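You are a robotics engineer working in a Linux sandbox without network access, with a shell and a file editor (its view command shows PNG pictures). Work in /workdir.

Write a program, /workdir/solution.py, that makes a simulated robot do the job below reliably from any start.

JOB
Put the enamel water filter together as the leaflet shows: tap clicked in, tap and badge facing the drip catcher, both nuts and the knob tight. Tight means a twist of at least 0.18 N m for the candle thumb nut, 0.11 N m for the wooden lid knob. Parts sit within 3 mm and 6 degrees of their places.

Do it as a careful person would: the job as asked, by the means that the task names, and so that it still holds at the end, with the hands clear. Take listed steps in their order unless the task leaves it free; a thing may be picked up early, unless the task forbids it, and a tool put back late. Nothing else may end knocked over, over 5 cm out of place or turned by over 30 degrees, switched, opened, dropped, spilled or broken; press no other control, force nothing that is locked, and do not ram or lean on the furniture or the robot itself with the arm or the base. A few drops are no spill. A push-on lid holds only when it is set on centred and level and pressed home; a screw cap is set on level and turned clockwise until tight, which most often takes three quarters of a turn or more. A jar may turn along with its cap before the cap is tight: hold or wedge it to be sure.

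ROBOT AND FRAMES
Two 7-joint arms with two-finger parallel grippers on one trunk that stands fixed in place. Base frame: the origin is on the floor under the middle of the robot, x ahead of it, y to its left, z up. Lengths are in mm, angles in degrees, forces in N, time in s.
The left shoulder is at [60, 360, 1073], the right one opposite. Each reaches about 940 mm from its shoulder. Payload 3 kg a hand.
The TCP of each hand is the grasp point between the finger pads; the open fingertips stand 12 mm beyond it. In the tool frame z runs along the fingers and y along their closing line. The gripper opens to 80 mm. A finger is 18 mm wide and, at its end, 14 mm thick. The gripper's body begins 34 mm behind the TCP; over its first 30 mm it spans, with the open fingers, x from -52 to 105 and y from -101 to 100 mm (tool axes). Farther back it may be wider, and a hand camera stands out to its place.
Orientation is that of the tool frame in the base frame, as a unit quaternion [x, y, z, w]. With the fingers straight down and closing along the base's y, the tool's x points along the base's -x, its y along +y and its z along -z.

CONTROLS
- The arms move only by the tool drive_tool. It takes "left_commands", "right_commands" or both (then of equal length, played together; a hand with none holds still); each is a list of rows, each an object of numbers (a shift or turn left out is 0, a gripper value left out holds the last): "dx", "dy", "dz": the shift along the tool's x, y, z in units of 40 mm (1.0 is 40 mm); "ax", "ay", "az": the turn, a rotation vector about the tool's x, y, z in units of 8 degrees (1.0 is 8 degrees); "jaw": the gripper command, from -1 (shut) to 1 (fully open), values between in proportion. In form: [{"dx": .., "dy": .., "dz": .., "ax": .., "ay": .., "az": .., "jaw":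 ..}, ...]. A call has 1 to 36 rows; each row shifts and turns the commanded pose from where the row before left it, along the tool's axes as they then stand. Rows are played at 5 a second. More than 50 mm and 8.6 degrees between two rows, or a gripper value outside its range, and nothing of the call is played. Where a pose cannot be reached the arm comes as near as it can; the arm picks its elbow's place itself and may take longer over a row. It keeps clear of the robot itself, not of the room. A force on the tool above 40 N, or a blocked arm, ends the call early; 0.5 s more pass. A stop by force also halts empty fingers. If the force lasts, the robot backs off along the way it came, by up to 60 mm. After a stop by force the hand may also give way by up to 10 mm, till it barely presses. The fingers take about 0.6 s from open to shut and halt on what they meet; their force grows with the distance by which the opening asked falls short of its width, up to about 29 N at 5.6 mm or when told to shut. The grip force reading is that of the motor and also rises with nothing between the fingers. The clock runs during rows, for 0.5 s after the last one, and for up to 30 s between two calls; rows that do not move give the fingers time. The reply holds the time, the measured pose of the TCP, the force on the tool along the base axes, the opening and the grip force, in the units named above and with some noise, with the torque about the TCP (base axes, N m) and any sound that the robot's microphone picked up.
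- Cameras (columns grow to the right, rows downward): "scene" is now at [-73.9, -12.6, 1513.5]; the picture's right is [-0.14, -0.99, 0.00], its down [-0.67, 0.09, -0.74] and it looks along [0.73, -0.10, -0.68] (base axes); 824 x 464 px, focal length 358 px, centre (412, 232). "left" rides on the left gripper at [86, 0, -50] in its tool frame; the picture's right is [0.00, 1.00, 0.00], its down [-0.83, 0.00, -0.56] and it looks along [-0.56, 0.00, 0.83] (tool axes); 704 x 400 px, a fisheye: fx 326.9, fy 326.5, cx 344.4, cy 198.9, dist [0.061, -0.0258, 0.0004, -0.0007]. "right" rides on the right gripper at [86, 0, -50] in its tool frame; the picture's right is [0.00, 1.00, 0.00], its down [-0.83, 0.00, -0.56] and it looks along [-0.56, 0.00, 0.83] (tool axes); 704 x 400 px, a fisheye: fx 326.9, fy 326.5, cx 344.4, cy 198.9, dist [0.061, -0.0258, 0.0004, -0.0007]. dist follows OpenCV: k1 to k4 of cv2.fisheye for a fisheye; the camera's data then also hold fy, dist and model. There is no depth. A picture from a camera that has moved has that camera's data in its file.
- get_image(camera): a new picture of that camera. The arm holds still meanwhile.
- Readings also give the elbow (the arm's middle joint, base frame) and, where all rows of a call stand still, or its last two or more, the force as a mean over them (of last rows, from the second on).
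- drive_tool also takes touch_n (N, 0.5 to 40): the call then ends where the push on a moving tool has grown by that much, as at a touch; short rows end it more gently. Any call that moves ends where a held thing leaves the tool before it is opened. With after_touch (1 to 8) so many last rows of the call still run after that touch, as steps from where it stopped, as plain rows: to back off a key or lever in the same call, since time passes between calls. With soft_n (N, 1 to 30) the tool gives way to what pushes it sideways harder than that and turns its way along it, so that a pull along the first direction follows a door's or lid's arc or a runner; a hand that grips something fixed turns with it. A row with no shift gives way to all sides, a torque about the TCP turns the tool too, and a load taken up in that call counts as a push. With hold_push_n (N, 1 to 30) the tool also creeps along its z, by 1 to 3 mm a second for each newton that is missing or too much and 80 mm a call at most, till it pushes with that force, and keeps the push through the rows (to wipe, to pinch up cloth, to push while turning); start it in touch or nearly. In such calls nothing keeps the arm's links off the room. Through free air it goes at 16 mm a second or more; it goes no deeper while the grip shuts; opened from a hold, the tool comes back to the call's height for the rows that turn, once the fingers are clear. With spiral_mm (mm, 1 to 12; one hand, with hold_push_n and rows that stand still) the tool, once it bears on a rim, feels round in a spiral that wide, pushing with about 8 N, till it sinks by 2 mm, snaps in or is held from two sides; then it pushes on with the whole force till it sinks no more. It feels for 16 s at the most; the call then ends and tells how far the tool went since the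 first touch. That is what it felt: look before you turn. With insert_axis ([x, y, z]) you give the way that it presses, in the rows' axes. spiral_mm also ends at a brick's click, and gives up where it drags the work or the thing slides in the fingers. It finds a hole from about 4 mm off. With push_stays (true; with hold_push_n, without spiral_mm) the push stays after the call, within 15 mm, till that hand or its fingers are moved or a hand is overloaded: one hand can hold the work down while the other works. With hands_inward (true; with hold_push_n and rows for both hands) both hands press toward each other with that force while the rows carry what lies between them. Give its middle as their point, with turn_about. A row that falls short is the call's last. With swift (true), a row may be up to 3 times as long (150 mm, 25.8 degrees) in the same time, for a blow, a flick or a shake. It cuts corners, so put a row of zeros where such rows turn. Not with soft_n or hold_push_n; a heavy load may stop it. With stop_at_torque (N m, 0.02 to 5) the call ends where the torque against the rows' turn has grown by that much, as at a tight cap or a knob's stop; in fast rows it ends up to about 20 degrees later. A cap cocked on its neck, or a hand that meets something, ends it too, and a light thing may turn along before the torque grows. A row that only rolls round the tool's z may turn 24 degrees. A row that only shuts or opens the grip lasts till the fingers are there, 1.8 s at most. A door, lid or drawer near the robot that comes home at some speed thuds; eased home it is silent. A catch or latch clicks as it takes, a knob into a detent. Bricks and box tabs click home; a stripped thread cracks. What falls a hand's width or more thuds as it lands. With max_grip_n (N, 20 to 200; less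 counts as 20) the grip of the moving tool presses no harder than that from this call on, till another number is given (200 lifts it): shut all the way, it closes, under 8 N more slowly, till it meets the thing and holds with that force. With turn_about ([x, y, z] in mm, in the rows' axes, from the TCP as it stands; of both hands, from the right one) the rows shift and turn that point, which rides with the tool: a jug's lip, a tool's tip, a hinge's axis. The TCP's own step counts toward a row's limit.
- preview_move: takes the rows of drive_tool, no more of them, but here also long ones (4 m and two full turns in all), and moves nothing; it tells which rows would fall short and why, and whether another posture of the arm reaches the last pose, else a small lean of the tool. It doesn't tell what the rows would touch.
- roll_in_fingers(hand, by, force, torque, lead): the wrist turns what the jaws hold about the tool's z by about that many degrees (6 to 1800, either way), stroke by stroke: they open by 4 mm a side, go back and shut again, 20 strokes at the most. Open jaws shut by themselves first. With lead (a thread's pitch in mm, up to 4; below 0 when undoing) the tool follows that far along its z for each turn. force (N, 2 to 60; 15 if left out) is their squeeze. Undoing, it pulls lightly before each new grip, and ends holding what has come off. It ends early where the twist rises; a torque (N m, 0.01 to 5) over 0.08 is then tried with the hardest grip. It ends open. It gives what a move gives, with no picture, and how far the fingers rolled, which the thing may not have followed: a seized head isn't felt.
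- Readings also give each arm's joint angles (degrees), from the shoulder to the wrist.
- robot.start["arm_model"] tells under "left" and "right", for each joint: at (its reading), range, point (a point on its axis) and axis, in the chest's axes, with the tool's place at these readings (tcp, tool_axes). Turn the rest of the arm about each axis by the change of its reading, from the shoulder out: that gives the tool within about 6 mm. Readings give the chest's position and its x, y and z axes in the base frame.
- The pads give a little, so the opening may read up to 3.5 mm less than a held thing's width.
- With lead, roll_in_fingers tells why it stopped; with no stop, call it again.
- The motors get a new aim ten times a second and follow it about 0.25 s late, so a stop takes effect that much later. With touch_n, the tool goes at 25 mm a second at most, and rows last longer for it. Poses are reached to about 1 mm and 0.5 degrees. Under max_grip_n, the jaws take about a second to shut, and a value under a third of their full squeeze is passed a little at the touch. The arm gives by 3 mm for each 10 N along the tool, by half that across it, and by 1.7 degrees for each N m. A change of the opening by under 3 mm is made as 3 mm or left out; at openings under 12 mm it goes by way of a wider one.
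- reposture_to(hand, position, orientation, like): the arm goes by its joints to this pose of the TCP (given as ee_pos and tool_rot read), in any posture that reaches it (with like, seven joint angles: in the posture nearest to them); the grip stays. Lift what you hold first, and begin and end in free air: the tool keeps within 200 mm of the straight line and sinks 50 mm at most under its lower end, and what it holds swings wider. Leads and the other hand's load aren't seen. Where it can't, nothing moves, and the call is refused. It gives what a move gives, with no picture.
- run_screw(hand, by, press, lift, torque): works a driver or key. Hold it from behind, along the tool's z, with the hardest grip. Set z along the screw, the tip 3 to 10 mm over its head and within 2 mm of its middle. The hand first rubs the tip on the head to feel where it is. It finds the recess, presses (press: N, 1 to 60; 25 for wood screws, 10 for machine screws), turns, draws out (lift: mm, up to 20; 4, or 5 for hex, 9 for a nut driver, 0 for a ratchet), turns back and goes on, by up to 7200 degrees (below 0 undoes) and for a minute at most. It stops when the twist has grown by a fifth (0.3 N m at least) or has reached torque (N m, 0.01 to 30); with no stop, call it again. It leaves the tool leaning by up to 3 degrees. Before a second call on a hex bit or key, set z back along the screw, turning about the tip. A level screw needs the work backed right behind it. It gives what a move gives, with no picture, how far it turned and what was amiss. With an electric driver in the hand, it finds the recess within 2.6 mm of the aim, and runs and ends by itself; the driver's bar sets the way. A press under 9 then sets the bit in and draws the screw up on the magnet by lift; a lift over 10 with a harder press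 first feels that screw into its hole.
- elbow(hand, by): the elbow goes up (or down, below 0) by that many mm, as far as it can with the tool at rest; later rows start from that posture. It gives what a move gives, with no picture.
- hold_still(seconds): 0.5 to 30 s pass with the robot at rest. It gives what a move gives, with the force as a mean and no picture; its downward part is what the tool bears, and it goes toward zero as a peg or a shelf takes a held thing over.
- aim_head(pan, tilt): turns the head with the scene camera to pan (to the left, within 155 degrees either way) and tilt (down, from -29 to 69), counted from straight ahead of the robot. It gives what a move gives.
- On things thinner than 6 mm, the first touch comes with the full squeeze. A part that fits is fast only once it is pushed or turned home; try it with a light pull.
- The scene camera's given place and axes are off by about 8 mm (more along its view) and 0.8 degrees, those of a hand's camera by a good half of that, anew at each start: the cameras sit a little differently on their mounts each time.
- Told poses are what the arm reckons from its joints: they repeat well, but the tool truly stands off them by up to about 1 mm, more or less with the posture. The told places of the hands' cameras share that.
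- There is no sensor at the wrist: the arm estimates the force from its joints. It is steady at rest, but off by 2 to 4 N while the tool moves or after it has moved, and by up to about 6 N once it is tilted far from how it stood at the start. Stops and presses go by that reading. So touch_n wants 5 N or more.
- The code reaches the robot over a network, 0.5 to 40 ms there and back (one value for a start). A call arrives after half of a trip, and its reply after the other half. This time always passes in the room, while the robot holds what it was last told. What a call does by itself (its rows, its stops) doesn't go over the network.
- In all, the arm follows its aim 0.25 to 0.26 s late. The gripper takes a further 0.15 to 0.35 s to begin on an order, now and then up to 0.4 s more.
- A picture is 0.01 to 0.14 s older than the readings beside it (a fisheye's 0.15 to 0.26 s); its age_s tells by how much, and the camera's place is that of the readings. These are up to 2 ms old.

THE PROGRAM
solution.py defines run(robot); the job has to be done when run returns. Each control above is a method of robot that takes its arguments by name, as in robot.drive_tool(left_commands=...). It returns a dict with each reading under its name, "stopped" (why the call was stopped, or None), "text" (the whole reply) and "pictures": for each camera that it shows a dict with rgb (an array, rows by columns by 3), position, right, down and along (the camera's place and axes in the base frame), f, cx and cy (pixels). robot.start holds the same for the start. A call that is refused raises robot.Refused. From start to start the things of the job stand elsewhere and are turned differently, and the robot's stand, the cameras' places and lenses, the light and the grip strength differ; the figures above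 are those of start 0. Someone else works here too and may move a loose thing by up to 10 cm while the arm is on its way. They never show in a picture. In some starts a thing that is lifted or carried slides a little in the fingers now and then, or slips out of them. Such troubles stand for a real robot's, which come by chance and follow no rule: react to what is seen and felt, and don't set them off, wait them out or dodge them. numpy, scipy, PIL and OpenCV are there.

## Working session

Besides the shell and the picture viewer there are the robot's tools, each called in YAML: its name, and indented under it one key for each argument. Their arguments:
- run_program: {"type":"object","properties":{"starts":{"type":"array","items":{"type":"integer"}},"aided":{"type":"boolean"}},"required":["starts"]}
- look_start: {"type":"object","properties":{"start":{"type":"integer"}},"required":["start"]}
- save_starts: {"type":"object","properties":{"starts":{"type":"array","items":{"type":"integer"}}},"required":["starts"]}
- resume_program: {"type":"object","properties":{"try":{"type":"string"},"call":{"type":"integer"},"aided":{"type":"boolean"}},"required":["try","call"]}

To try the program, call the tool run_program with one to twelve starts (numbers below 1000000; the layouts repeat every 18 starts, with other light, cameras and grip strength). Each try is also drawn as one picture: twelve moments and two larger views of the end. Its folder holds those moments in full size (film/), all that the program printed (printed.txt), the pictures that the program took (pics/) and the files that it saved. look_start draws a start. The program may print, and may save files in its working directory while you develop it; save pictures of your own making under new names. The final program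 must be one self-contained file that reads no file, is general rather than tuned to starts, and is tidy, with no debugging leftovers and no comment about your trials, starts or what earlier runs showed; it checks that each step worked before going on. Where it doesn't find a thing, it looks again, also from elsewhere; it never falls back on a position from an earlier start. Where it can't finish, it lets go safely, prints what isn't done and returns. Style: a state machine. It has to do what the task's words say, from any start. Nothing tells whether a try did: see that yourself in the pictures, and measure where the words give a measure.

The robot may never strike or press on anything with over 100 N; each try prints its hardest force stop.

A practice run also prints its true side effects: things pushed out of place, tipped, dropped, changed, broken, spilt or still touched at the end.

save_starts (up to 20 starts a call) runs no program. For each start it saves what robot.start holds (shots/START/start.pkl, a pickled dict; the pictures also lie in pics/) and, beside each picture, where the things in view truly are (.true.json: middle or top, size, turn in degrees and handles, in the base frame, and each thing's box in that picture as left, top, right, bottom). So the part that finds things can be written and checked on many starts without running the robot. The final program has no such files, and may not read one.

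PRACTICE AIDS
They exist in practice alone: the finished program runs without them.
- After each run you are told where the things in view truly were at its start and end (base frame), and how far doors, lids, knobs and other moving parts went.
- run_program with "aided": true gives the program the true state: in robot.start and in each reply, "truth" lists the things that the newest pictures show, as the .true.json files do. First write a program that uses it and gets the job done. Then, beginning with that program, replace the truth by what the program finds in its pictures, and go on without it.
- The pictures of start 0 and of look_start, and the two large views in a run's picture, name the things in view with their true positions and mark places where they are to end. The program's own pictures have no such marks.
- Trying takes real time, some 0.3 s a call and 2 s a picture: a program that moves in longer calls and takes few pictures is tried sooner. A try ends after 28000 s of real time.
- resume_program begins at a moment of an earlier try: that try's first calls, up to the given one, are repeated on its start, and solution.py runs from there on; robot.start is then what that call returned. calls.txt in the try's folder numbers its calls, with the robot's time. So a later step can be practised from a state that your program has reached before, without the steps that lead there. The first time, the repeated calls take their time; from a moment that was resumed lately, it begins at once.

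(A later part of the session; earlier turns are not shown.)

```bash
cd /workdir; cat src/c_parts.py src/d_find.py
```

```text
# ---------------------------------------------------------------- the parts

DOWN = np.diag([-1.0, 1.0, -1.0])
RIM_RADIUS, POT_HEIGHT, ROD_OFFSET, ROD_TOP = 83.6, 120.0, 39.0, 108.0
SEAT, FRAME = np.array([42.8, 0, 66.0]), np.array([-102.7, 0, 14.0])
STEM_HEIGHT, SOCKET_MOUTH = 34.2, 104.4
POT_WALL = (0 * Z, 83.0, 116.0)
HUNG = (1, 1, 3, 3, 2, 1)


def hand(p, yaw, lean=(0, 0, 0)):
    """A tool pose with the fingers down, then swung by |lean| degrees toward lean.

    At yaw 0 the fingers close along the base's y and the camera looks along its x.
    """
    return Pose(p, turn(np.cross(lean, Z)) @ turn(Z, yaw) @ DOWN)


def hand_angles(pose):
    """The yaw and lean of hand() for a tool pose."""
    fingers = pose.R[:, 2]
    lean = unit(at_height(fingers, 0)) * np.degrees(np.arctan2(flat(fingers), -fingers[2]))
    return azimuth((turn(np.cross(Z, lean)) @ pose.R @ DOWN)[:, 0]), lean


def pinch(p, yaw, lean=0.0):
    """A tool pose whose fingers close along a level line."""
    return hand(p, yaw, lean * heading(yaw))


def outside(*excess):
    """Signed distance to a solid, from the excess over each of its bounds."""
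    excess = np.stack(excess)
    return np.linalg.norm(np.maximum(excess, 0), axis=0) + np.minimum(excess.max(0), 0)


class Drum:
    """An upright cylinder or tube."""

    def __init__(self, radius, low, high, bore=-1e3, x=0.0, y=0.0):
        self.radius, self.low, self.high, self.bore, self.centre = radius, low, high, bore, [x, y, 0]

    def distance(self, points):
        r, z = np.linalg.norm((points - self.centre)[:, :2], axis=1), points[:, 2]
        return outside(np.maximum(r - self.radius, self.bore - r), np.maximum(self.low - z, z - self.high))

    def cloud(self):
        ring = heading(np.linspace(0, 360, 8 + int(self.radius / 4), endpoint=False)) * self.radius
        heights = np.linspace(self.low, self.high, 2 + int((self.high - self.low) / 40))
        core = Z * heights.mean() + X * max(self.bore + self.radius, 0) / 2
        return np.vstack([ring + Z * z for z in heights] + [core]) + self.centre


class Block:
    def __init__(self, low, high):
        self.low, self.high = np.array(low, float), np.array(high, float)

    def distance(self, points):
        return outside(*np.maximum(self.low - points, points - self.high).T)

    def cloud(self):
        spans = [np.linspace(a, b, 2 + int((b - a) / 30)) for a, b in zip(self.low, self.high)]
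        return np.array([*itertools.product(*spans), (self.low + self.high) / 2])


def annulus(inner, outer, centre=0.0):
    return lambda x, y: (np.hypot(x - centre, y) >= inner) & (np.hypot(x - centre, y) <= outer)


def oblong(half_x, half_y, hole=(0, 0), centre=0.0):
    return lambda x, y: ((np.abs(x - centre) <= half_x) & (np.abs(y) <= half_y)
                         & ((np.abs(x - centre) >= hole[0]) | (np.abs(y) >= hole[1])))


class Kind:
    """What all parts of one kind share. Its frame has the origin under the part's middle.

    patches (colour, height, weight, region) tell how it looks from afar, at each of yaws; shape
    holds its edges and solids its bulk. grips are tool poses on it and width is what the jaws read
    there. mark holds the edges that tell its yaw on the stand, held those that show from a grip, and seat
    those by which the next part is aimed. play is how far it may slide and swing in the fingers.
    """

    def __init__(self, name, shape, solids, patches=(), yaws=(0,), grips=(), width=0.0,
                 mark=None, held=None, seat=None, play=(0.6, 0.3, 3, 1, 1, 0.3)):
        self.name, self.shape, self.solids, self.patches = name, shape, solids, patches
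        self.yaws, self.grips, self.width = yaws, grips, width
        self.mark, self.held, self.seat, self.play = mark, held or shape, seat or shape, play
        self.cloud = np.vstack([solid.cloud() for solid in solids])
        self.radius, self.height = np.linalg.norm(self.cloud[:, :2], axis=1).max(), self.cloud[:, 2].max()
        self.round = len(yaws) == 1
        self.spread = SLIDE if self.round else SLIDE_TURN
        self.gape = min(width + 26, 70)

    def distance(self, pose, points):
        local = pose.inverse()(points)
        return np.min([solid.distance(local) for solid in self.solids], 0)


def round_grips(height, leans):
    return [pinch(Z * max(height, 13.5 + abs(lean) / 12), yaw, lean)
            for yaw in range(0, 360, 15) for lean in leans]


def puck_kind(name, radius, height, hole, colour, width, grip_height):
    shape = Shape((0 * Z, radius - 1.5, height - 1)).rim(radius, height, 1, colour, 1.3).rim(radius, 0, -1, colour, 1.3)
    if hole:
        shape.ring(hole, height, -1, colour, count=12)
    patches = [(colour, height, 1, annulus(hole + 2, radius - 2)), (colour, height / 2, -1, annulus(25, 31))]
    return Kind(name, shape, [Drum(radius, 0, height)], patches, width=width, play=(0.4, 0.3, 3, 0, 0, 0),
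                grips=round_grips(grip_height, (0, 20, -20, -35, -50)))


def candle_kind():
    shape = Shape((0 * Z, 21, 69)).rim(22.75, 72, 1, BLUE, 1).rim(22.75, 66, -1, BLUE, 1).rim(22.75, 0, -1, BLUE, 1)
    patches = [(BLUE, 72, 1, annulus(12, 21)), (BLUE, 69, -1, annulus(29, 35))]
    return Kind("filter candle", shape.ring(4.75, 72, -1, BLUE, count=12), [Drum(22.75, 0, 72)], patches,
                grips=round_grips(68, (0, 20, -20, 35, -35, -50)), width=42.7)


def pot_kind(name, foot, mark, extras, tips=Shape()):
    wall = (Z * (foot + 1), 84.3, 114 - foot)
    shape = Shape(wall).ring(83.65, 118.15, 1, DARK, 1.87, 60).ring(83.65, 118.15, -1, DARK, 1.87, 60)
    held = Shape(POT_WALL).join(shape).rod(Z * 20, Z * 85, 84.7, TEAL, step=8).rim(84.5, foot, -1, TEAL, count=150)
    patches = [(DARK, 118, 1.3, annulus(81.5, 85.8)), (DARK, 118, -1, annulus(66, 76))]
    grips = [pinch(heading(side) * RIM_RADIUS + Z * height, side + way, lean)
             for side in range(0, 360, 15) for way in (90, -90)
             for lean, height in ((0, 100), (15, 102), (-15, 102), (30, 109), (-30, 109))]
    solids = [Drum(85.5, 0, POT_HEIGHT, 80), Drum(50, 0, 14)] + extras
    return Kind(name, shape, solids, patches, grips=grips, width=3.8, mark=mark, held=held,
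                seat=Shape(wall).join(shape).join(tips), play=HUNG)


def tank_kind():
    socket = Shape().ring(12.9, SOCKET_MOUTH, 1, ANY, count=24).ring(8.8, SOCKET_MOUTH, -1, ANY, count=24)
    socket.rod(Z * 89, Z * 103, 12.9, ANY, step=2)
    mark = Shape(POT_WALL).join(socket, Pose(Z * STEM_HEIGHT, turn(Y, -90)))
    return pot_kind("tank", 1.8, mark, [Block([-SOCKET_MOUTH, -13, 21], [-85, 13, 47])])


def badge_shape():
    around = np.radians(np.arange(0, 360, 9))
    out = heading(180 + 15.8 * np.cos(around))
    return Shape(POT_WALL).loop(out * 85.4 + np.outer(67.7 + 11.3 * np.sin(around), Z), out, PALE)


def chamber_kind():
    rods = Shape()
    for y in (ROD_OFFSET, -ROD_OFFSET):
        rods.rod([0, y, 60], [0, y, ROD_TOP - 1], 3.9, ANY, step=4)
    solids = [Drum(4, 0, ROD_TOP, y=y) for y in (ROD_OFFSET, -ROD_OFFSET)]
    return pot_kind("top chamber", 11, badge_shape().join(rods), solids, rods)


def lid_kind():
    shape = Shape((Z * 9, 84, 3)).ring(85.2, 10, 1, TEAL, count=90)
    patches = [(TEAL, 14, 1.1, annulus(30, 80)), (TEAL, 10, -1, annulus(95, 105))]
    solids = [Drum(87, 0, 14), Drum(55, 0, 23), Drum(12, 0, 39), Drum(4, 0, 51)]
    return Kind("lid", shape, solids, patches, width=23.5, play=HUNG,
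                grips=round_grips(40, (0, 10, 20, -10, -20, -30)))


def stand_kind():
    shape = Shape((at_height(SEAT, 55), 95, 16))
    shape.box([-142.5, -100.3, 0], [142.5, 100.3, 14.5], WOOD, 5, step=8, skip=[(0, 1)])
    seat = Shape().rim(97.2, 73.8, 1, WOOD, 1.4, 64).ring(90.5, 73.8, -1, LIGHT, count=48)
    shape.join(seat, Pose(at_height(SEAT, 0)))
    solids = [Block([-142.5, -100, 0], [142.5, 100, 14]), Drum(97.3, 54, 74, 87, x=SEAT[0]),
              Drum(88, 14, 66, x=SEAT[0])]
    for side in (1, -1):
        y, (front, back) = side * 46.8, FRAME[0] + np.array([-26.5, 26.5])
        shape.mark([front, y, 20.5], [back, y, 20.5], Z, -side * Y, LIGHT, step=6)
        for x, inward in ((front, X), (back, -X)):
            shape.mark([x, y, 20.5], [x, side * 15, 20.5], Z, inward, LIGHT, step=6)
    patches = [(WOOD, 14, 0.5, oblong(138, 96)), (WOOD, 72, 0.6, annulus(0, 93, SEAT[0])),
               (WOOD, 7, -1.2, oblong(82, 124, (66, 108), -85))]
    grips = [pinch([-114, 0, 27.5], yaw) for yaw in (0, 180)]
    return Kind("stand", shape, solids, patches, range(-40, 41, 8), grips, 26)


def catcher_kind():
    shape = Shape(*[(Y * y + Z, 23, 20) for y in (-21, 0, 21)])
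    shape.box([-24.8, -44.8, 0], [24.8, 44.8, 21.8], DARK, 2.8)
    corners = np.array([[21, 41, 22], [-21, 41, 22], [-21, -41, 22], [21, -41, 22]])
    for a, b, outward in zip(corners, np.roll(corners, -1, 0), (Y, -X, -Y, X)):
        shape.mark(a, b, Z, outward, LIGHT, step=5)
    patches = [(DARK, 11, 1.2, oblong(28, 48)), (DARK, 11, -1.2, oblong(46, 66, (37, 57)))]
    grips = [pinch([0, y, 25], yaw, lean) for y in (30, 0, -30) for yaw in (90, -90) for lean in (0, 20, -20, -35)]
    return Kind("drip catcher", shape, [Block([-25, -45, 0], [25, 45, 22])], patches, range(0, 180, 15),
                grips=grips, width=49.2)


def tap_kind():
    """The tap's origin lies where the table is under it as it lies on its rest, stem along x."""
    stem = Shape().rod(Z * 13, Z * 26, 6.8, ANY, step=2).rim(6.8, 27.7, 1, ANY, 2, count=16)
    shape = Shape(([-20.5, 0, 45], 5.5, 29), ([-19.5, 0, 26], 9.5, 17), ([0, 0, 26], 9.5, 17))
    shape.box([-30, -11.3, 25], [11.3, 11.3, 44.4], ANY, 1.5, step=3, skip=[(2, 0)])
    shape.mark([-30, -8, 28], [-30, 8, 28], -X, -Z, ANY, step=2)
    shape.box([-24.5, -5.7, 49], [-16.4, 5.7, 75.1], DARK, 3.2, step=1.5, skip=[(2, 0)])
    shape.join(stem, Pose(Z * STEM_HEIGHT, turn(Y, 90)))
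    flanks = Shape()
    for side in (1, -1):
        flanks.mark([-29, side * 11.3, 43], [-2, side * 11.3, 43], Z, side * Y, OFF_WOOD, step=1)
    patches = [(WOOD, 10, 1.0, oblong(24, 22, centre=-9)), (WOOD, 10, -1, annulus(50, 58, -9)),
               (DARK, 66, 0.5, annulus(0, 5, -20.5))]
    solids = [Block([-30, -12, 9], [11, 12, 45]), Block([-25, -6, 45], [-16, 6, 75]),
              Block([11, -7, 27], [28, 7, 41])]
    return Kind("tap", shape, solids, patches, range(0, 360, 15), width=23.8, mark=flanks,
                grips=[pinch([-13, 0, 43.5], 0, lean) for lean in (20, 25, 30)])


def open_pads():
    """The edges of the black finger pads, in the frame of a fully open hand."""
    shape = Shape()
    for side in (np.array([1, 1, 1]), np.array([1, -1, 1])):
        for a, b, face, outward in (([8.7, 49.5, -4.1], [8.7, 49.4, 7.9], X, Y),
                                    ([-7.3, 48.55, -5.65], [6.7, 48.55, -5.65], -Z, Y),
                                    ([8.7, 42, 9.45], [8.7, 48, 9.45], X, Z),
                                    ([-9.3, 42, -5.5], [-9.3, 47, -5.5], -Z, -X)):
            shape.mark(side * a, side * b, face, side * outward, DARK, step=2)
    return shape


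PADS, BADGE = open_pads(), badge_shape()
STAND, CATCHER, TANK, TAP = stand_kind(), catcher_kind(), tank_kind(), tap_kind()
CHAMBER, CANDLE, LID = chamber_kind(), candle_kind(), lid_kind()
SEAL = puck_kind("candle seal", 16, 10, 4.5, RED, 28.6, 13.5)
NUT = puck_kind("thumb nut", 15, 14, 4.15, BLUE, 28.7, 16)
KNOB = puck_kind("lid knob", 15.8, 22, 0, WOOD, 31, 17)
POTS = (TANK, CHAMBER)
REST = Kind("tap rest", Shape(), [Block([-33, -22, 0], [15, 22, 24])])


class Part:
    """One part: where it is, where it last stood on the table, and its place on the part that takes it.

    Once it is placed, it follows that part.
    """

    def __init__(self, kind, base=None, place=None):
        self.kind, self.base, self.place = kind, base, place
        self.placed, self._pose, self.source = False, None, None

    @property
    def pose(self):
        return self.base.pose @ self._pose if self.placed else self._pose

    @pose.setter
    def pose(self, pose):
        self._pose = self.base.pose.inverse() @ pose if self.placed else pose

    def set(self, pose, placed):
        self.placed = placed
        self.pose = pose

    def land(self):
        """Takes it that the part has come straight down: into its place if it was over that."""
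        floor = self.goal.p[2] if flat(self.goal.p - self.pose.p) < 15 else TABLE
        self.set(Pose.level(at_height(self.pose.p, floor), self.pose.yaw), False)

    def stands_on(self, other):
        return self.placed and (self.base is other or self.base.stands_on(other))

    @property
    def on_table(self):
        return self.pose.p[2] < TABLE + 3

    @property
    def goal(self):
        return self.base.pose @ self.place

    def distance(self, points):
        return self.kind.distance(self.pose, points)

    def gap(self, kind, pose):
        """The least distance to a part of that kind at that pose."""
        apart = flat(pose.p - self.pose.p) - kind.radius - self.kind.radius
        if apart > 80:
            return apart
        return min(self.distance(pose(kind.cloud)).min(), kind.distance(pose, self.pose(self.kind.cloud)).min())


# ---------------------------------------------------------------- finding parts

ASKEW = 2.2


@functools.cache
def stencil(region, yaw):
    """A patch's region, turned by yaw, as a filter that takes the mean over it."""
    x, y = np.meshgrid(*[np.arange(-70, 71) * CELL] * 2, indexing="ij")
    c, s, _ = heading(yaw)
    inside = region(c * x + s * y, c * y - s * x)
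    reach = np.abs(np.argwhere(inside) - 70).max()
    return (inside / inside.sum())[70 - reach:71 + reach, 70 - reach:71 + reach].astype(np.float32)


def guesses(kind, view, count):
    """The poses on the table at which the kind's colour patches suit a view best."""
    planes = [(weight * view.overhead(colour, height), region) for colour, height, weight, region in kind.patches]
    scores = np.array([sum(cv2.filter2D(plane, -1, stencil(region, yaw), borderType=cv2.BORDER_CONSTANT)
                           for plane, region in planes) for yaw in kind.yaws])
    for _ in range(count):
        k, i, j = np.unravel_index(scores.argmax(), scores.shape)
        if scores[k, i, j] < 0.35:
            return
        yield Pose.level(GRID[i, j], kind.yaws[k])
        near = int(np.clip(kind.radius / 2, 15, 40) / CELL)
        alike = np.abs(wrap(np.array(kind.yaws) - kind.yaws[k])) < 20
        scores[alike, max(i - near, 0):i + near + 1, max(j - near, 0):j + near + 1] = 0


def find_mark(kind, pose, views, screens):
    """Fits a pot's yaw by its mark. Where none shows, the mark is taken to be on the hidden side."""
    yaws = np.arange(0, 360, 4)
    poses = [Pose.level(pose.p, yaw) for yaw in yaws]
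    matches = [[Match(kind.mark, p, view, 4, screens) for view in views] for p in poses]
    merits = np.array([sum(len(m.points) - 0.5 * m.expected for m in each) for each in matches])
    merits += 0.1 * ndimage.gaussian_filter1d(merits, 8, mode="wrap")
    peaks = np.flatnonzero(merits == ndimage.maximum_filter1d(merits, 5, mode="wrap"))
    fits = [fit(kind.mark, poses[k], views, (1, 1, 0, 0, 0, 5), (5, 3, 2), screens)
            for k in peaks[np.argsort(-merits[peaks])][:5]]
    best = max(fits, key=lambda found: found.merit)
    best.pose = Pose.level(pose.p, best.pose.yaw)
    return best


def landmarks(views):
    """Sightings (part, view, its pose in that view alone) of the plainest parts, each seen often.

    A sighting's height is free, as the camera may be nearer or farther than it is told to be.
    """
    sightings = []
    for kind in (TANK, LID, STAND, CANDLE, SEAL, NUT, KNOB):
        seen = {}
        for view in views:
            for guess in guesses(kind, view, 3):
                found = fit(kind.shape, guess, [view], np.add(kind.spread, [0, 0, 8, 0, 0, 0]), (10, 8, 6, 4, 2))
                if found.good and found.hits >= 20:
                    foot = Pose.level(view.on_plane(view.project(found.pose.p), TABLE), found.pose.yaw)
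                    part = next((p for p in seen if p.pose.distance_to(foot) < 32), None) or Part(kind)
                    part.pose = part.pose or foot
                    seen.setdefault(part, {})[view] = found.pose
        sightings += [(part, *item) for part in seen if len(seen[part]) >= 3 for item in seen[part].items()]
    return sightings


def calibrate(sightings):
    """Fits the cameras' mounts to the sightings and to the hands' own open pads.

    Each view may also be off a little by itself, as the told poses of an arm are.
    """
    parts = list({part: None for part, _, _ in sightings})
    views = list({view: None for _, view, _ in sightings})
    lenses = list({view.lens: None for view in views})
    blocks = {item: slice(6 * k, 6 * k + 6) for k, item in enumerate(lenses + parts + views)}
    spread = np.concatenate([[8, 8, 12, 1, 1, 1]] * len(lenses) + [[0.6] * 3 + [0.04] * 3] * len(views))
    spread = np.insert(spread, 6 * len(lenses), np.concatenate([part.kind.spread for part in parts]) + 1e-4)
    origins = {part: part.pose for part in parts} | {view: view.tool for view in views}
    values = np.zeros(len(spread))
    for lens in lenses:
        values[blocks[lens]] = lens.mount

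    def equations(part, match):
        view, rows = match.view, np.zeros((len(match.points), len(values)))
        pose = part.pose if part else view.tool
        rows[:, blocks[view.lens]] = -(match.slopes(pose, view.pose.p).reshape(-1, 3) @ view.pose.R).reshape(-1, 6)
        if part:
            rows[:, blocks[part]] = match.slopes(pose, pose.p)
            rows[:, blocks[view]] = -match.slopes(pose, view.tool.p)
        return np.c_[rows, match.errors(pose)]

    for reach in (None, 5, 3, 2):
        matches = [(part, Match(part.kind.shape, part.pose if reach else pose, view, reach or 2))
                   for part, view, pose in sightings]
        matches += [(None, Match(PADS, view.tool, view, 2 * reach)) for view in views if reach]
        for scale in (reach, reach / 3, 0.5) if reach else (30, 10, 4, 2, 1):
            rows = np.vstack([equations(part, match) for part, match in matches])
            values += robust_step(rows[:, :-1], rows[:, -1], scale, values, spread)
            for lens in lenses:
                lens.mount = values[blocks[lens]].copy()
            for part in parts:
                part.pose = origins[part].nudged(values[blocks[part]])
            for view in views:
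                view.tool = origins[view].nudged(values[blocks[view]])


class Scene:
    """All parts as they were last seen, and where the table is bare."""

    def __init__(self):
        self.stand, self.rest = Part(STAND), Part(REST)
        self.catcher, self.tank = Part(CATCHER, self.stand, Pose(FRAME)), Part(TANK, self.stand, Pose(SEAT))
        self.tap = Part(TAP, self.tank, Pose([-118.3, 0, 0]))
        self.chamber = Part(CHAMBER, self.tank, Pose(Z * 110))
        self.seals, self.candles = ([Part(kind, self.chamber, Pose([0, y, z])) for y in (ROD_OFFSET, -ROD_OFFSET)]
                                    for kind, z in ((SEAL, 14), (CANDLE, 24)))
        self.nuts = [Part(NUT, candle, Pose(Z * CANDLE.height)) for candle in self.candles]
        self.lid = Part(LID, self.chamber, Pose(Z * 113))
        self.knob = Part(KNOB, self.lid, Pose(Z * 40))
        self.parts = [self.tank, self.chamber, self.stand, self.lid, *self.candles, self.knob,
                      *self.nuts, *self.seals, self.catcher, self.tap]
        self.bare, self.calibrated = np.zeros(GRID.shape[:2], bool), False

    def known(self, *but):
        return [part for part in (*self.parts, self.rest) if part.pose and part not in but]

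    def under(self, part):
        """What lies between the fingers as they take a part."""
        return (part, self.rest) if part is self.tap else (part,)

    def copy(self):
        scene = Scene()
        for ours, theirs in zip((*self.parts, self.rest), (*scene.parts, scene.rest)):
            theirs.pose = ours.pose
        return scene

    def screens(self, *but):
        return [screen for part in self.known(*but) for screen in part.kind.shape.screens(part.pose)]

    def sight(self, part, views, shape=None, spread=None, start=None):
        """Fits the part near its known pose. Its height may give a little, as the camera's is unsure."""
        spread = spread or (10, 10, 1.5, 0, 0, 0 if part.kind.round else 10)
        nearest = min(view.pose.distance_to(part.pose.shifted(Z * part.kind.height / 2)) for view in views)
        reach = float(np.clip(1800 / nearest, 6, 16))
        return fit(shape or part.kind.shape, start or part.pose, views, spread, (reach, reach / 2, 3, 2),
                   self.screens(part))

    def sight_on_base(self, part, views):
        """Fits a part that lies on its base, where it may also sit askew."""
        spread = (3, 3, 2, 2, 2, 0 if part.kind.round else 3)
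        fits = [self.sight(part, views, spread=spread)]
        if not fits[0].good or fits[0].pose.tilt > ASKEW:
            level = Pose.level(at_height(part.pose.p, part.goal.p[2]), part.pose.yaw)
            starts = [level.nudged(np.r_[3 * Z, tilt * heading(side)]) for tilt in (3, 6) for side in range(0, 360, 30)]
            fits += [self.sight(part, views, spread=spread, start=start) for start in (level, *starts)]
        return max(fits, key=lambda found: found.merit)

    def follow(self, part, views):
        """Brings the part's pose up to date if it is near where it was; tells whether it is."""
        level = part.placed or part.on_table
        found = self.sight(part, views) if level else self.sight_on_base(part, views)
        if found.good:
            part.pose = Pose.level(at_height(found.pose.p, part.pose.p[2]), found.pose.yaw) if level else found.pose
        return found.good

    def search(self, part, views, within=np.inf):
        """Seeks the part on the table where no other part is; tells whether it was found."""
        kind, others, screens = part.kind, self.known(part, self.rest), self.screens(part)

        def possible(pose):
            return ((not part.pose or flat(pose.p - part.pose.p) < within)
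                    and all(other.gap(kind, pose) > -4 for other in others if not other.stands_on(part)))

        starts = [guess for view in views for guess in guesses(kind, view, 4)]
        if self.tank.stands_on(part):
            starts = [part.pose.shifted([x, y, 0]) for x, y in itertools.product(range(-48, 49, 12), repeat=2)]
        tried, fits = [], []
        for guess in starts:
            if possible(guess) and not any(guess.distance_to(t) < 8 and guess.angle_to(t) < 10 for t in tried):
                tried.append(guess)
                fits.append(fit(kind.shape, guess, views, kind.spread, (10, 5, 3, 2), screens))
        best = max((f for f in fits if f.good and possible(f.pose)), key=lambda f: f.merit, default=None)
        if best:
            yaw = part.pose.yaw if kind.round and part.pose else best.pose.yaw
            part.set(Pose.level(best.pose.p, yaw), False)
        return bool(best)

    def notice(self, view, *but):
        """Seeks the loose parts that this view should show and does not."""
        for part in self.known(self.rest, *but):
            if not part.placed:
                found = self.sight(part, [view])
                if found.expected >= 30 and found.support < 0.35:
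                    self.search(part, [view], 130)

    def find_yaw(self, pot, views):
        """Sets a pot's yaw by its mark; tells whether the mark showed."""
        found = find_mark(pot.kind, pot.pose, views, self.screens(pot))
        pot.pose = found.pose
        return found.hits >= 20 and found.support > 0.5

    def follow_turn(self, pot, part, shape, views):
        """Brings a pot's yaw up to date by a shape on a part that turns with it; tells whether that showed."""
        axis, screens = Pose(pot.pose.p), self.screens(part)
        best = max((fit(shape, part.pose.nudged(np.r_[0 * Z, yaw * Z], axis), views, (1, 1, 1.5, 0, 0, 2),
                        (5, 3, 2), screens, axis) for yaw in range(-30, 31, 2)), key=lambda found: found.merit)
        shown = best.hits >= 20 and best.support > 0.45
        if shown:
            pot.pose = Pose.level(pot.pose.p, pot.pose.yaw + best.pose.yaw - part.pose.yaw)
        return shown

    def take_stock(self, views):
        """Finds all loose parts in a survey's views; gives those that did not show."""
        for _ in range(0 if self.calibrated else 2):
            sightings = landmarks(views)
            if len(sightings) < 10:
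                return self.parts
            calibrate(sightings)
        missing = [part for part in self.parts if not part.placed
                   and not (part.pose and self.follow(part, views)) and not self.search(part, views)]
        pots = [pot for pot in (self.tank, self.chamber) if pot not in missing and pot.on_table]
        if len(pots) == 2:
            poses = [pot.pose for pot in pots]
            poses.sort(key=lambda pose: max(find_mark(CHAMBER, pose, views, ()).merit, 0))
            self.tank.pose, self.chamber.pose = poses
        for pot in pots:
            self.find_yaw(pot, views)
        self.rest.pose = self.rest.pose or self.tap.pose
        self.bare = np.max([view.overhead(PALE, 0) for view in views], 0) > 0.5
        self.calibrated |= not missing
        return missing
```

```bash
cd /workdir; cat src/b_view.py src/e_arm.py
```

```text
# ---------------------------------------------------------------- pictures

CAMERA_ON_TOOL = np.array([86.0, 0.0, -50.0])
CELL = 3.0
GRID = np.stack(np.meshgrid(np.arange(470, 1050, CELL), np.arange(-780, 780, CELL), TABLE, indexing="ij"), -1)[:, :, 0]
DARK, LIGHT, RED, BLUE, TEAL, WOOD, OFF_WOOD, PALE, ANY = range(9)
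CHANNELS = np.array([[-.33, -.33, -.33], [.33, .33, .33], [1, -.5, -.5], [-.7, -.3, 1],
                     [-1, .6, .4], [1, 0, -1], [-1, 0, 1], [1, 0, 0], [0, 0, 0]], np.float32)
HUES = {RED: (2, 15, 0.45), WOOD: (25, 14, 0.3), BLUE: (225, 22, 0.35), TEAL: (178, 22, 0.18)}


class Lens:
    """What has been learnt about one hand camera: its mount and its colour cast."""

    def __init__(self):
        self.mount = np.zeros(6)
        self.gains = np.ones(3, np.float32)


class View:
    """One picture of a hand camera, with the tool's pose and opening at that moment."""

    def __init__(self, picture, lens, tool, opening):
        self.rgb = np.asarray(picture["rgb"], np.float32)
        self.lens, self.tool, self.opening = lens, tool, opening
        u, _, vt = np.linalg.svd(np.array([picture[k] for k in ("right", "down", "along")], float))
        self.seat = Pose(CAMERA_ON_TOOL, tool.R.T @ (u @ vt).T)
        self.focal = np.array([picture["f"], picture.get("fy", picture["f"])], float)
        self.centre = np.array([picture["cx"], picture["cy"]], float)
        self.dist = np.array(picture["dist"], float)
        self.size = np.array(self.rgb.shape[1::-1])

    def masks(self):
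        """How much each pixel looks like each colour, from 0 to 1; the fingers look like none."""
        hsv = cv2.cvtColor(cv2.GaussianBlur(self.rgb * self.lens.gains, (0, 0), 0.8), cv2.COLOR_RGB2HSV)
        hue, saturation, value = cv2.split(hsv)
        masks = {colour: np.clip((width - np.abs(wrap(hue - middle))) / 4, 0, 1) * (value > 25)
                 * np.clip((saturation - least) / 0.1, 0, 1)
                 for colour, (middle, width, least) in HUES.items()}
        around = cv2.morphologyEx(value, cv2.MORPH_CLOSE, np.ones((25, 25), np.uint8))
        dark = np.clip((0.82 - value / (around + 1)) / 0.25, 0, 1) * (saturation < 0.45)
        masks[DARK] = cv2.morphologyEx(dark, cv2.MORPH_CLOSE, np.ones((7, 7), np.uint8))
        masks[PALE] = (cv2.blur(saturation, (5, 5)) < 0.085) & (value > 40)
        coarse = np.stack(np.meshgrid(*[np.arange(1.5, side, 4) for side in self.size]), -1)
        seen = cv2.resize(self.sees(self.pose.p + 500 * self.rays(coarse)).astype(np.uint8), self.size)
        return {colour: (mask * seen).astype(np.float32) for colour, mask in masks.items()}

    def overhead(self, colour, height):
        """A colour's mask as seen from straight above, on a level plane over the table."""
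        return self.sample(self.masks[colour], self.project(GRID + Z * height))

    def share(self, colour, points):
        """The share of the points that look like a colour."""
        return self.sample(self.masks[colour], self.project(points)).mean()

    def balance(self):
        """Sets the lens's gains so that the table comes out grey."""
        patch = np.stack(np.meshgrid(np.arange(560, 950, 8), np.arange(-400, 600, 8), TABLE), -1)[:, :, 0]
        colours = self.sample(self.rgb, self.project(patch))[self.sees(patch)]
        table = np.median(colours[np.ptp(colours, axis=1) < 0.25 * colours.max(1)], 0)
        self.lens.gains = (table.mean() / table).astype(np.float32)

    @property
    def pose(self):
        return self.tool @ self.seat @ Pose(self.lens.mount[:3], turn(self.lens.mount[3:]))

    def _stretch(self, angle):
        k, a = self.dist, angle * angle
        return 1 + a * (k[0] + a * (k[1] + a * (k[2] + a * k[3])))

    def project(self, points):
        q = self.pose.inverse()(points)
        r = np.maximum(np.hypot(q[..., 0], q[..., 1]), 1e-9)
        angle = np.minimum(np.arctan2(r, q[..., 2]), 1.5)
        return self.centre + self.focal * q[..., :2] * (angle * self._stretch(angle) / r)[..., None]

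    def rays(self, pixels):
        xy = (np.asarray(pixels, float) - self.centre) / self.focal
        r = angle = np.linalg.norm(xy, axis=-1)
        for _ in range(8):
            angle = r / self._stretch(angle)
        local = np.concatenate([unit(xy) * np.sin(angle)[..., None], np.cos(angle)[..., None]], -1)
        return local @ self.pose.R.T

    def on_plane(self, pixels, z):
        rays, eye = self.rays(pixels), self.pose.p
        return eye + rays * ((z - eye[2]) / np.minimum(rays[..., 2], -1e-3))[..., None]

    def sample(self, image, pixels):
        grid = np.asarray(pixels, np.float32)
        rows = grid.reshape(-1, grid.shape[-2], 2)
        out = cv2.remap(image, rows, None, cv2.INTER_LINEAR, borderMode=cv2.BORDER_REPLICATE)
        return out.reshape(grid.shape[:-1] + image.shape[2:])

    def sees(self, points, screens=()):
        """Which points are in the picture, behind no finger and no cup (foot, radius, height)."""
        points = np.asarray(points, float)
        pixels, eye = self.project(points), self.pose.p
        seen = np.all((pixels > 3) & (pixels < self.size - 4), -1)
        seen &= np.linalg.norm((pixels - self.centre) / self.focal, axis=-1) < 1.08
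        to_tool = self.tool.inverse()
        start, span = to_tool(eye), (points - eye) @ self.tool.R
        span = np.where(np.abs(span) < 1e-9, 1e-9, span)
        half = self.opening / 2
        for side in (1, -1):
            for low, high in (([-10.5, half - 1.5, -9], [10.5, half + 17, 13.5]),
                              ([-13, half + 3, -36], [13, half + 30, -5]), ([-20, 0, -90], [20, 103, -33])):
                ends = (np.array([low, high]) * [1, side, 1] - start) / span[..., None, :]
                enter, leave = ends.min(-2).max(-1), ends.max(-2).min(-1)
                seen &= ~((enter < leave) & (enter < 1) & (leave > 0))
        span = points - eye
        rise = np.where(np.abs(span[..., 2]) < 1e-9, 1e-9, span[..., 2])
        for foot, radius, height in screens:
            off = eye - foot
            a, b = dot(span[..., :2], span[..., :2]) + 1e-9, span[..., :2] @ off[:2]
            root = b * b - a * (off[:2] @ off[:2] - radius ** 2)
            near, far = ((-b + s * np.sqrt(np.maximum(root, 0))) / a for s in (-1, 1))
            floor = -off[2] / rise
            hidden = (near < floor) & (floor < far) & (0 < floor) & (floor < 0.99)
            for share in (near, far):
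                hidden |= (np.abs(off[2] + share * rise - height / 2) < height / 2) & (0 < share) & (share < 0.99)
            seen &= ~(hidden & (root > 0))
        return seen


# ---------------------------------------------------------------- edge models

class Shape:
    """The edges of a part in its own frame.

    An outline lies between two faces and counts where just one of them shows. A mark
    lies on one face. The named colour channel is higher inside the edge than outside.
    cups (foot, radius, height) are the part's upright round walls, which hide what is behind them.
    """

    def __init__(self, *cups):
        self.rows, self.cups = np.zeros((0, 15)), cups

    def screens(self, pose):
        return [(pose(foot), radius, height) for foot, radius, height in self.cups]

    def _add(self, points, tangents, first, second, fillet, channel, outline):
        vectors = np.broadcast_arrays(points, unit(tangents), first, second)
        numbers = np.tile([fillet, channel, outline], (len(points), 1))
        self.rows = np.vstack([self.rows, np.hstack(vectors + (numbers,))])
        return self

    @staticmethod
    def _circle(radius, z, count):
        out = heading(np.arange(count) * 360.0 / count)
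        return out * radius + Z * z, np.cross(Z, out), out

    def rim(self, radius, z, up, channel, fillet=0.0, count=48):
        """Outline of a cylinder's upper (up=1) or lower (up=-1) end."""
        points, tangents, out = self._circle(radius - fillet, z - up * fillet, count)
        return self._add(points, tangents, up * Z, out, fillet, channel, True)

    def ring(self, radius, z, outward, channel, fillet=0.0, count=48):
        """A circle seen from above; its outside is outward (1) or inward (-1)."""
        points, tangents, out = self._circle(radius, z, count)
        return self._add(points, tangents, Z, outward * out, fillet, channel, False)

    @staticmethod
    def _line(a, b, step):
        a, b = np.array(a, float), np.array(b, float)
        count = max(2, round(np.linalg.norm(b - a) / step))
        return a + np.outer((np.arange(count) + 0.5) / count, b - a), b - a

    def rod(self, a, b, radius, channel, step=3.0):
        """Both flanks of a round bar."""
        points, tangent = self._line(a, b, step)
        for side in (1, -1):
            self._add(points, side * tangent, 0 * Z, 0 * Z, radius, channel, False)
        return self

    def mark(self, a, b, face, outward, channel, step=3.0):
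        return self._add(*self._line(a, b, step), face, outward, 0.0, channel, False)

    def loop(self, points, faces, channel):
        """A closed mark through points that run anticlockwise as seen from the faces' side."""
        tangents = np.roll(points, -1, 0) - np.roll(points, 1, 0)
        return self._add(points, tangents, faces, unit(np.cross(tangents, faces)), 0.0, channel, False)

    def box(self, low, high, channel, fillet=0.0, step=4.0, skip=()):
        """Outline of a box, without the edges of the faces in skip, given as (axis, side)."""
        ends = np.array([np.add(low, fillet), np.subtract(high, fillet)])
        for along, sides in itertools.product(range(3), itertools.product((0, 1), repeat=2)):
            faces = list(zip([k for k in range(3) if k != along], sides))
            if any(face in skip for face in faces):
                continue
            a, b = ends.copy()
            for axis, side in faces:
                a[axis] = b[axis] = ends[side, axis]
            normals = [np.eye(3)[axis] * (2 * side - 1) for axis, side in faces]
            self._add(*self._line(a, b, step), *normals, fillet, channel, True)
        return self

    def join(self, other, pose=Pose([0, 0, 0])):
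        rows = other.rows.copy()
        rows[:, :12] = (rows[:, :12].reshape(-1, 3) @ pose.R.T).reshape(-1, 12)
        rows[:, :3] += pose.p
        self.rows = np.vstack([self.rows, rows])
        return self

    def contour(self, eye):
        """Points, outward normals and channels of the edges as seen from eye (own frame)."""
        points, tangents, first, second = (self.rows[:, k:k + 3] for k in (0, 3, 6, 9))
        fillet, channel, outline = self.rows[:, 12], self.rows[:, 13], self.rows[:, 14] > 0
        sight = unit(eye - points)
        a, b = dot(first, sight), dot(second, sight)
        shown = np.where(outline, a * b < 0, (a > 0.12) | ~first.any(1))
        normals = unit(np.cross(tangents, sight))
        hint = np.where(outline[:, None], first + second, second)
        normals *= np.where(dot(normals, hint) < 0, -1, 1)[:, None]
        across = np.cross(tangents, normals)
        lean = fillet / np.maximum(np.abs(dot(across, eye - points)), fillet + 1e-6)
        across *= np.sign(dot(across, sight))[:, None]
        touch = normals * np.sqrt(1 - lean ** 2)[:, None] + across * lean[:, None]
        points = points + touch * fillet[:, None]
        return points[shown], normals[shown], channel[shown].astype(int)


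class Match:
    """The edges of a shape found in one view, each within reach pixels of its model point.

    Where the shape is nearer than the fingers, pixels count as they would at the fingers.
    """

    def __init__(self, shape, pose, view, reach, screens=()):
        points, normals, channel = shape.contour(pose.inverse()(view.pose.p))
        if pose is not view.tool:
            seen = view.sees(pose(points), [*screens, *shape.screens(pose)])
            points, normals, channel = points[seen], normals[seen], channel[seen]
        self.view, self.expected = view, len(points)
        self.points, self.pixels, self.normals = np.zeros((0, 3)), np.zeros((0, 2)), np.zeros((0, 2))
        if not self.expected:
            return
        pixels = view.project(pose(points))
        along = np.cross(normals @ pose.R.T, unit(pose(points) - view.pose.p))
        tangent = unit(view.project(pose(points) + 0.1 * along) - pixels)
        outward = tangent[:, ::-1] * [1, -1]
        outward *= np.sign(dot(outward, view.project(pose(points + 0.1 * normals)) - pixels))[:, None]
        outward *= np.maximum(100 / np.linalg.norm(pose(points) - view.pose.p, axis=1), 1)[:, None]
        steps = np.arange(-reach - 2.0, reach + 2.1, 0.5)
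        line = pixels[:, None] + steps[None, :, None] * outward[:, None]
        strips = [view.sample(view.rgb, line + s * tangent[:, None]) for s in (-1, 0, 1)]
        colours = np.mean(strips, 0) * view.lens.gains
        fall = -2 * ndimage.gaussian_filter1d(colours, 1.4, axis=1, order=1, mode="nearest")
        strength = np.where((channel == ANY)[:, None], np.linalg.norm(fall, axis=2) / 1.7,
                            dot(fall, CHANNELS[channel][:, None]))
        score = strength * np.exp(-0.5 * (steps / (reach + 1.0)) ** 2)
        peaks = (strength >= np.roll(strength, 1, 1)) & (strength >= np.roll(strength, -1, 1))
        score[~peaks | (np.abs(steps) > reach)] = 0
        best, each = np.clip(score.argmax(1), 1, len(steps) - 2), np.arange(len(points))
        before, peak, after = (strength[each, best + k] for k in (-1, 0, 1))
        offset = steps[best] + 0.25 * (before - after) / np.minimum(before - 2 * peak + after, -1e-6)
        found = (score.max(1) > 0) & (peak > 1.5 + 0.012 * colours.mean((1, 2)))
        self.points, self.normals = points[found], (outward / dot(outward, outward)[:, None])[found]
        self.pixels = (pixels + offset[:, None] * outward)[found]

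    def errors(self, pose):
        return dot(self.view.project(pose(self.points)) - self.pixels, self.normals)

    def slopes(self, pose, about):
        """How the errors change as the shape is nudged: shifted, and turned about a point."""
        points = pose(self.points)
        pixels = self.view.project(points[:, None] + 0.01 * np.vstack([np.zeros(3), np.eye(3)]))
        shift = dot(pixels[:, 1:] - pixels[:, :1], self.normals[:, None]) / 0.01
        return np.hstack([shift, np.radians(np.cross(points - about, shift))])


class Fit:
    """A fitted pose; support is the share of the expected edge points that lie on an edge."""

    def __init__(self, pose, matches):
        self.pose = pose
        self.expected = sum(m.expected for m in matches)
        self.hits = sum(int(np.sum(np.abs(m.errors(pose)) < 1.2)) for m in matches)
        self.support = self.hits / max(self.expected, 1)
        self.merit = self.hits - 0.5 * self.expected

    @property
    def good(self):
        return self.support > 0.6 and self.hits >= 12


def robust_step(slopes, errors, scale, values, spread):
    """One Gauss-Newton step that makes little of errors beyond scale."""
    weighted = slopes / (1 + (errors / scale) ** 2)[:, None]
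    prior = 1 / np.asarray(spread, float) ** 2
    return -np.linalg.solve(weighted.T @ slopes + np.diag(prior), weighted.T @ errors + prior * values)


SLIDE = (50, 50, 0, 0, 0, 0)
SLIDE_TURN = (50, 50, 0, 0, 0, 50)


def fit(shape, pose, views, spread=SLIDE, reaches=(10, 5, 2.5, 2), screens=(), frame=None):
    """Moves pose until the shape's edges lie on those of the views.

    spread tells how far each shift (mm) and turn (degrees) in frame is likely to go; 0 holds it.
    """
    frame = frame or Pose(pose.p)
    free, step, matches = np.flatnonzero(spread), np.zeros(6), []
    for reach in reaches:
        matches = [Match(shape, pose.nudged(step, frame), view, reach, screens) for view in views]
        if sum(len(m.points) for m in matches) < 6:
            break
        for scale in (reach, reach / 2, reach / 4):
            moved = pose.nudged(step, frame)
            slopes = np.vstack([m.slopes(moved, frame(step[:3])) for m in matches])
            slopes = (slopes.reshape(-1, 3) @ frame.R).reshape(-1, 6)[:, free]
            errors = np.concatenate([m.errors(moved) for m in matches])
            step[free] += robust_step(slopes, errors, scale, step[free], np.array(spread)[free])
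    return Fit(pose.nudged(step, frame), matches)


# ---------------------------------------------------------------- arms

FAST, CARRY, SLOW, CREEP, FEEL = 230.0, 120.0, 50.0, 15.0, 5.0
MAX_ROLL = 155.0
GIVE = 0.6

# The gripper as spheres (x, y, z, radius) in the tool frame; a finger's y counts from its pad.
FINGER = np.array([[x, y, z, r] for x in (-2.5, 2.5) for y, z, r in ((7, 5, 7), (9, -7, 8.5))] + [[0, 16, -21, 13]])
PALM = np.array([[x, y, -47, 13] for x in (-13, 0, 13) for y in range(-88, 89, 16)]
                + [[0, y, z, 28] for y in (-76, -38, 0, 38, 76) for z in (-70, -98)]
                + [[-38, 0, -54, 18], [-38, 0, -76, 18], [50, 0, -86, 14], [88, 0, -54, 18], [90, 0, -72, 20]]
                + [[0, -60, -133, 34], [0, 0, -130, 48], [0, 0, -170, 50], [0, 0, -215, 58]])
# The forearm as spheres (share of the way from wrist to elbow, offset to the left, radius).
FOREARM = np.array([[0, 0, 60], [0, 75, 60], [0.2, 75, 55], [0.2, 10, 45], [0.4, 50, 60], [0.6, 10, 68], [0.8, 0, 68]])


class Arm:
    """One arm: its readings, its reach and bulk, what it holds, and its moves in base coordinates."""

    def __init__(self, robot, side):
        self.robot, self.side, self.sign = robot, side, 1 if side == "left" else -1
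        self.shoulder = np.array([60.0, 360.0 * self.sign, 1073.0])
        self.home = hand([580, 500 * self.sign, 1090], 0)
        self.lens, self.sounds = Lens(), ""
        self.load = self.hold = self.first_hold = self.way_out = None
        self.read(robot.start)
        self.aim = self.pose

    def read(self, reply):
        def value(name):
            return np.array(reply[f"{self.side}_{name}"], float)
        self.pose = Pose(value("ee_pos"), Rotation.from_quat(value("tool_rot")).as_matrix())
        self.opening, self.force, self.torque = float(value("opening")), value("ft_force"), value("ft_torque")
        self.joints, self.stopped = value("joint angles"), reply["stopped"]
        self.sounds += "".join(line for line in reply["text"].splitlines() if line.startswith("heard"))

    def mid_yaw(self, point):
        """The hand's yaw at that point with the wrist's last joint in the middle of its range."""
        return azimuth(point - self.shoulder) - 45 * self.sign

    def roll(self, pose):
        return wrap(hand_angles(pose)[0] - self.mid_yaw(pose.p))

    def wrist(self, pose):
        """Where the forearm ends."""
        fingers = pose.R[:, 2]
        centre = pose.p - 207 * fingers
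        span = centre - self.shoulder
        return centre - 88 * unit(span - (span @ fingers) * fingers)

    def stretch(self, pose):
        """Distance from the shoulder to the wrist; the straight arm spans 719 mm."""
        return float(np.linalg.norm(self.wrist(pose) - self.shoulder))

    def strain(self, pose, reserve=0.0):
        """How near a pose is to the ends of the arm's range, less a reserve: 0 well within, inf beyond."""
        stretch = self.stretch(pose)
        if not 336 + reserve < stretch < 708 - reserve:
            return np.inf
        roll = abs(self.roll(pose))
        if roll > MAX_ROLL - reserve:
            return np.inf
        return max(stretch - 670, 0) / 15 + max(450 - stretch, 0) / 30 + max(roll - 110, 0) / 30

    def body(self, pose, opening, since=None):
        """Spheres that fill the fingers, the hand and the forearm at a pose.

        They leave the elbow room to wander aside, the more the farther the hand has turned since a pose.
        """
        finger = FINGER + [0, opening / 2, 0, 0]
        spheres = np.vstack([finger, finger * [1, -1, 1, 1], PALM])
        wrist = self.wrist(pose)
        span = min(self.stretch(pose), 718)
        back, along = unit(self.shoulder - wrist), (span ** 2 + 393 ** 2 - 326 ** 2) / (2 * span)
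        forearm = along * back + np.sqrt(max(393 ** 2 - along ** 2, 0)) * unit(Z - back[2] * back)
        fingers = pose.R[:, 2]
        left = unit(np.cross(fingers, forearm))
        limb = 88 * np.cross(left, fingers) - 207 * fingers + FOREARM[:, :2] @ [forearm, left]
        since = since or pose
        across = wrap(self.mid_yaw(pose.p) - self.mid_yaw(since.p))
        swing = turn(fingers, min(6 + abs(across) + abs(self.roll(pose) - self.roll(since)) / 3, 30))
        return np.vstack([np.c_[pose(spheres[:, :3]), spheres[:, 3]],
                          *(np.c_[pose.p + each, FOREARM[:, 2]] for each in (limb, limb @ swing, limb @ swing.T))])

    def between(self, start, end, step, swing):
        """Poses on the straight way to end, at most step mm and swing degrees apart.

        The hand turns the way round that keeps the wrist within its range.
        """
        (_, lean0), (_, lean1) = hand_angles(start), hand_angles(end)
        yaw0, yaw1 = (self.mid_yaw(pose.p) + self.roll(pose) for pose in (start, end))
        angle = np.hypot(yaw1 - yaw0, np.linalg.norm(lean1 - lean0))
        count = int(max(start.distance_to(end) / step, angle / swing)) + 1
        return [hand(start.p + s * (end.p - start.p), yaw0 + s * (yaw1 - yaw0), lean0 + s * (lean1 - lean0))
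                for s in np.arange(1, count + 1) / count]

    def play(self, rows, **options):
        """Plays rows; tells whether they ran to their end."""
        for k in range(0, len(rows), 36):
            self.read(self.robot.drive_tool(**{f"{self.side}_commands": rows[k:k + 36]}, **options))
            if self.stopped:
                self.aim = self.pose
                return False
        return True

    def move(self, *targets, speed=FAST, **options):
        """Goes straight from target to target; tells whether it got to the last.

        Rows count in tenths of a mm, so each one makes up for the rounding of the one before.
        """
        rows, last = [], self.aim
        for target in targets:
            for pose in self.between(last, target, speed / 5, np.clip(speed / 20, 1, 8)):
                step = last.inverse() @ pose
                shift, spin = step.p.round(1), Rotation.from_matrix(step.R).as_rotvec(degrees=True)
                rows.append(dict(zip(("dx", "dy", "dz", "ax", "ay", "az"), np.r_[shift / 40, spin / 8].tolist())))
                last = Pose(last(shift), pose.R)
            rows.append({})
        if self.play(rows, **options):
            self.aim = last
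            if self.pose.distance_to(last) < 12 and self.pose.angle_to(last) < 5:
                return True
            self.aim = self.pose
        return False

    def settle(self, target):
        """Goes to a target close by and takes out what is left between it and the measured pose."""
        self.move(target, speed=SLOW)
        for _ in range(3):
            if self.stopped or self.pose.distance_to(target) < 0.35:
                break
            self.aim = Pose(target.p - 0.7 * (target.p - self.pose.p), self.pose.R)
            self.move(target, speed=SLOW)

    def press(self, rows, force, **options):
        """Plays rows while the tool pushes with that force, for which its aim stays ahead of it."""
        through = self.play(rows, hold_push_n=force, **options)
        if through:
            self.aim = self.pose @ Pose(Z * GIVE * force)
        return through

    def jaws(self, opening):
        self.play([{"jaw": float(np.clip(opening / 40 - 1, -1, 1))}, {}, {}])

    def grips(self, kind):
        return self.opening > 1.5 and abs(self.opening - kind.width) < 4

    def rest(self):
        self.read(self.robot.hold_still(seconds=0.5))

    def unwind(self):
        """Brings the elbow back over the arm, where body() takes it to be, if it has wandered to a side."""
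        pitch, swing = np.radians(self.joints[1:3])
        if abs(np.sin(pitch) * np.sin(swing)) > 0.06:
            like = self.joints + 1.3 * self.joints[2] * np.array([np.cos(pitch), 0, -1, 0, 0, 0, 0])
            orientation = Rotation.from_matrix(self.aim.R).as_quat().tolist()
            with contextlib.suppress(self.robot.Refused):
                self.read(self.robot.reposture_to(hand=self.side, position=self.aim.p.tolist(),
                                                  orientation=orientation, like=like.tolist()))
            self.aim = self.pose

    def look(self):
        self.rest()
        picture = self.robot.get_image(camera=self.side)["pictures"][self.side]
        return View(picture, self.lens, self.pose, self.opening)
```

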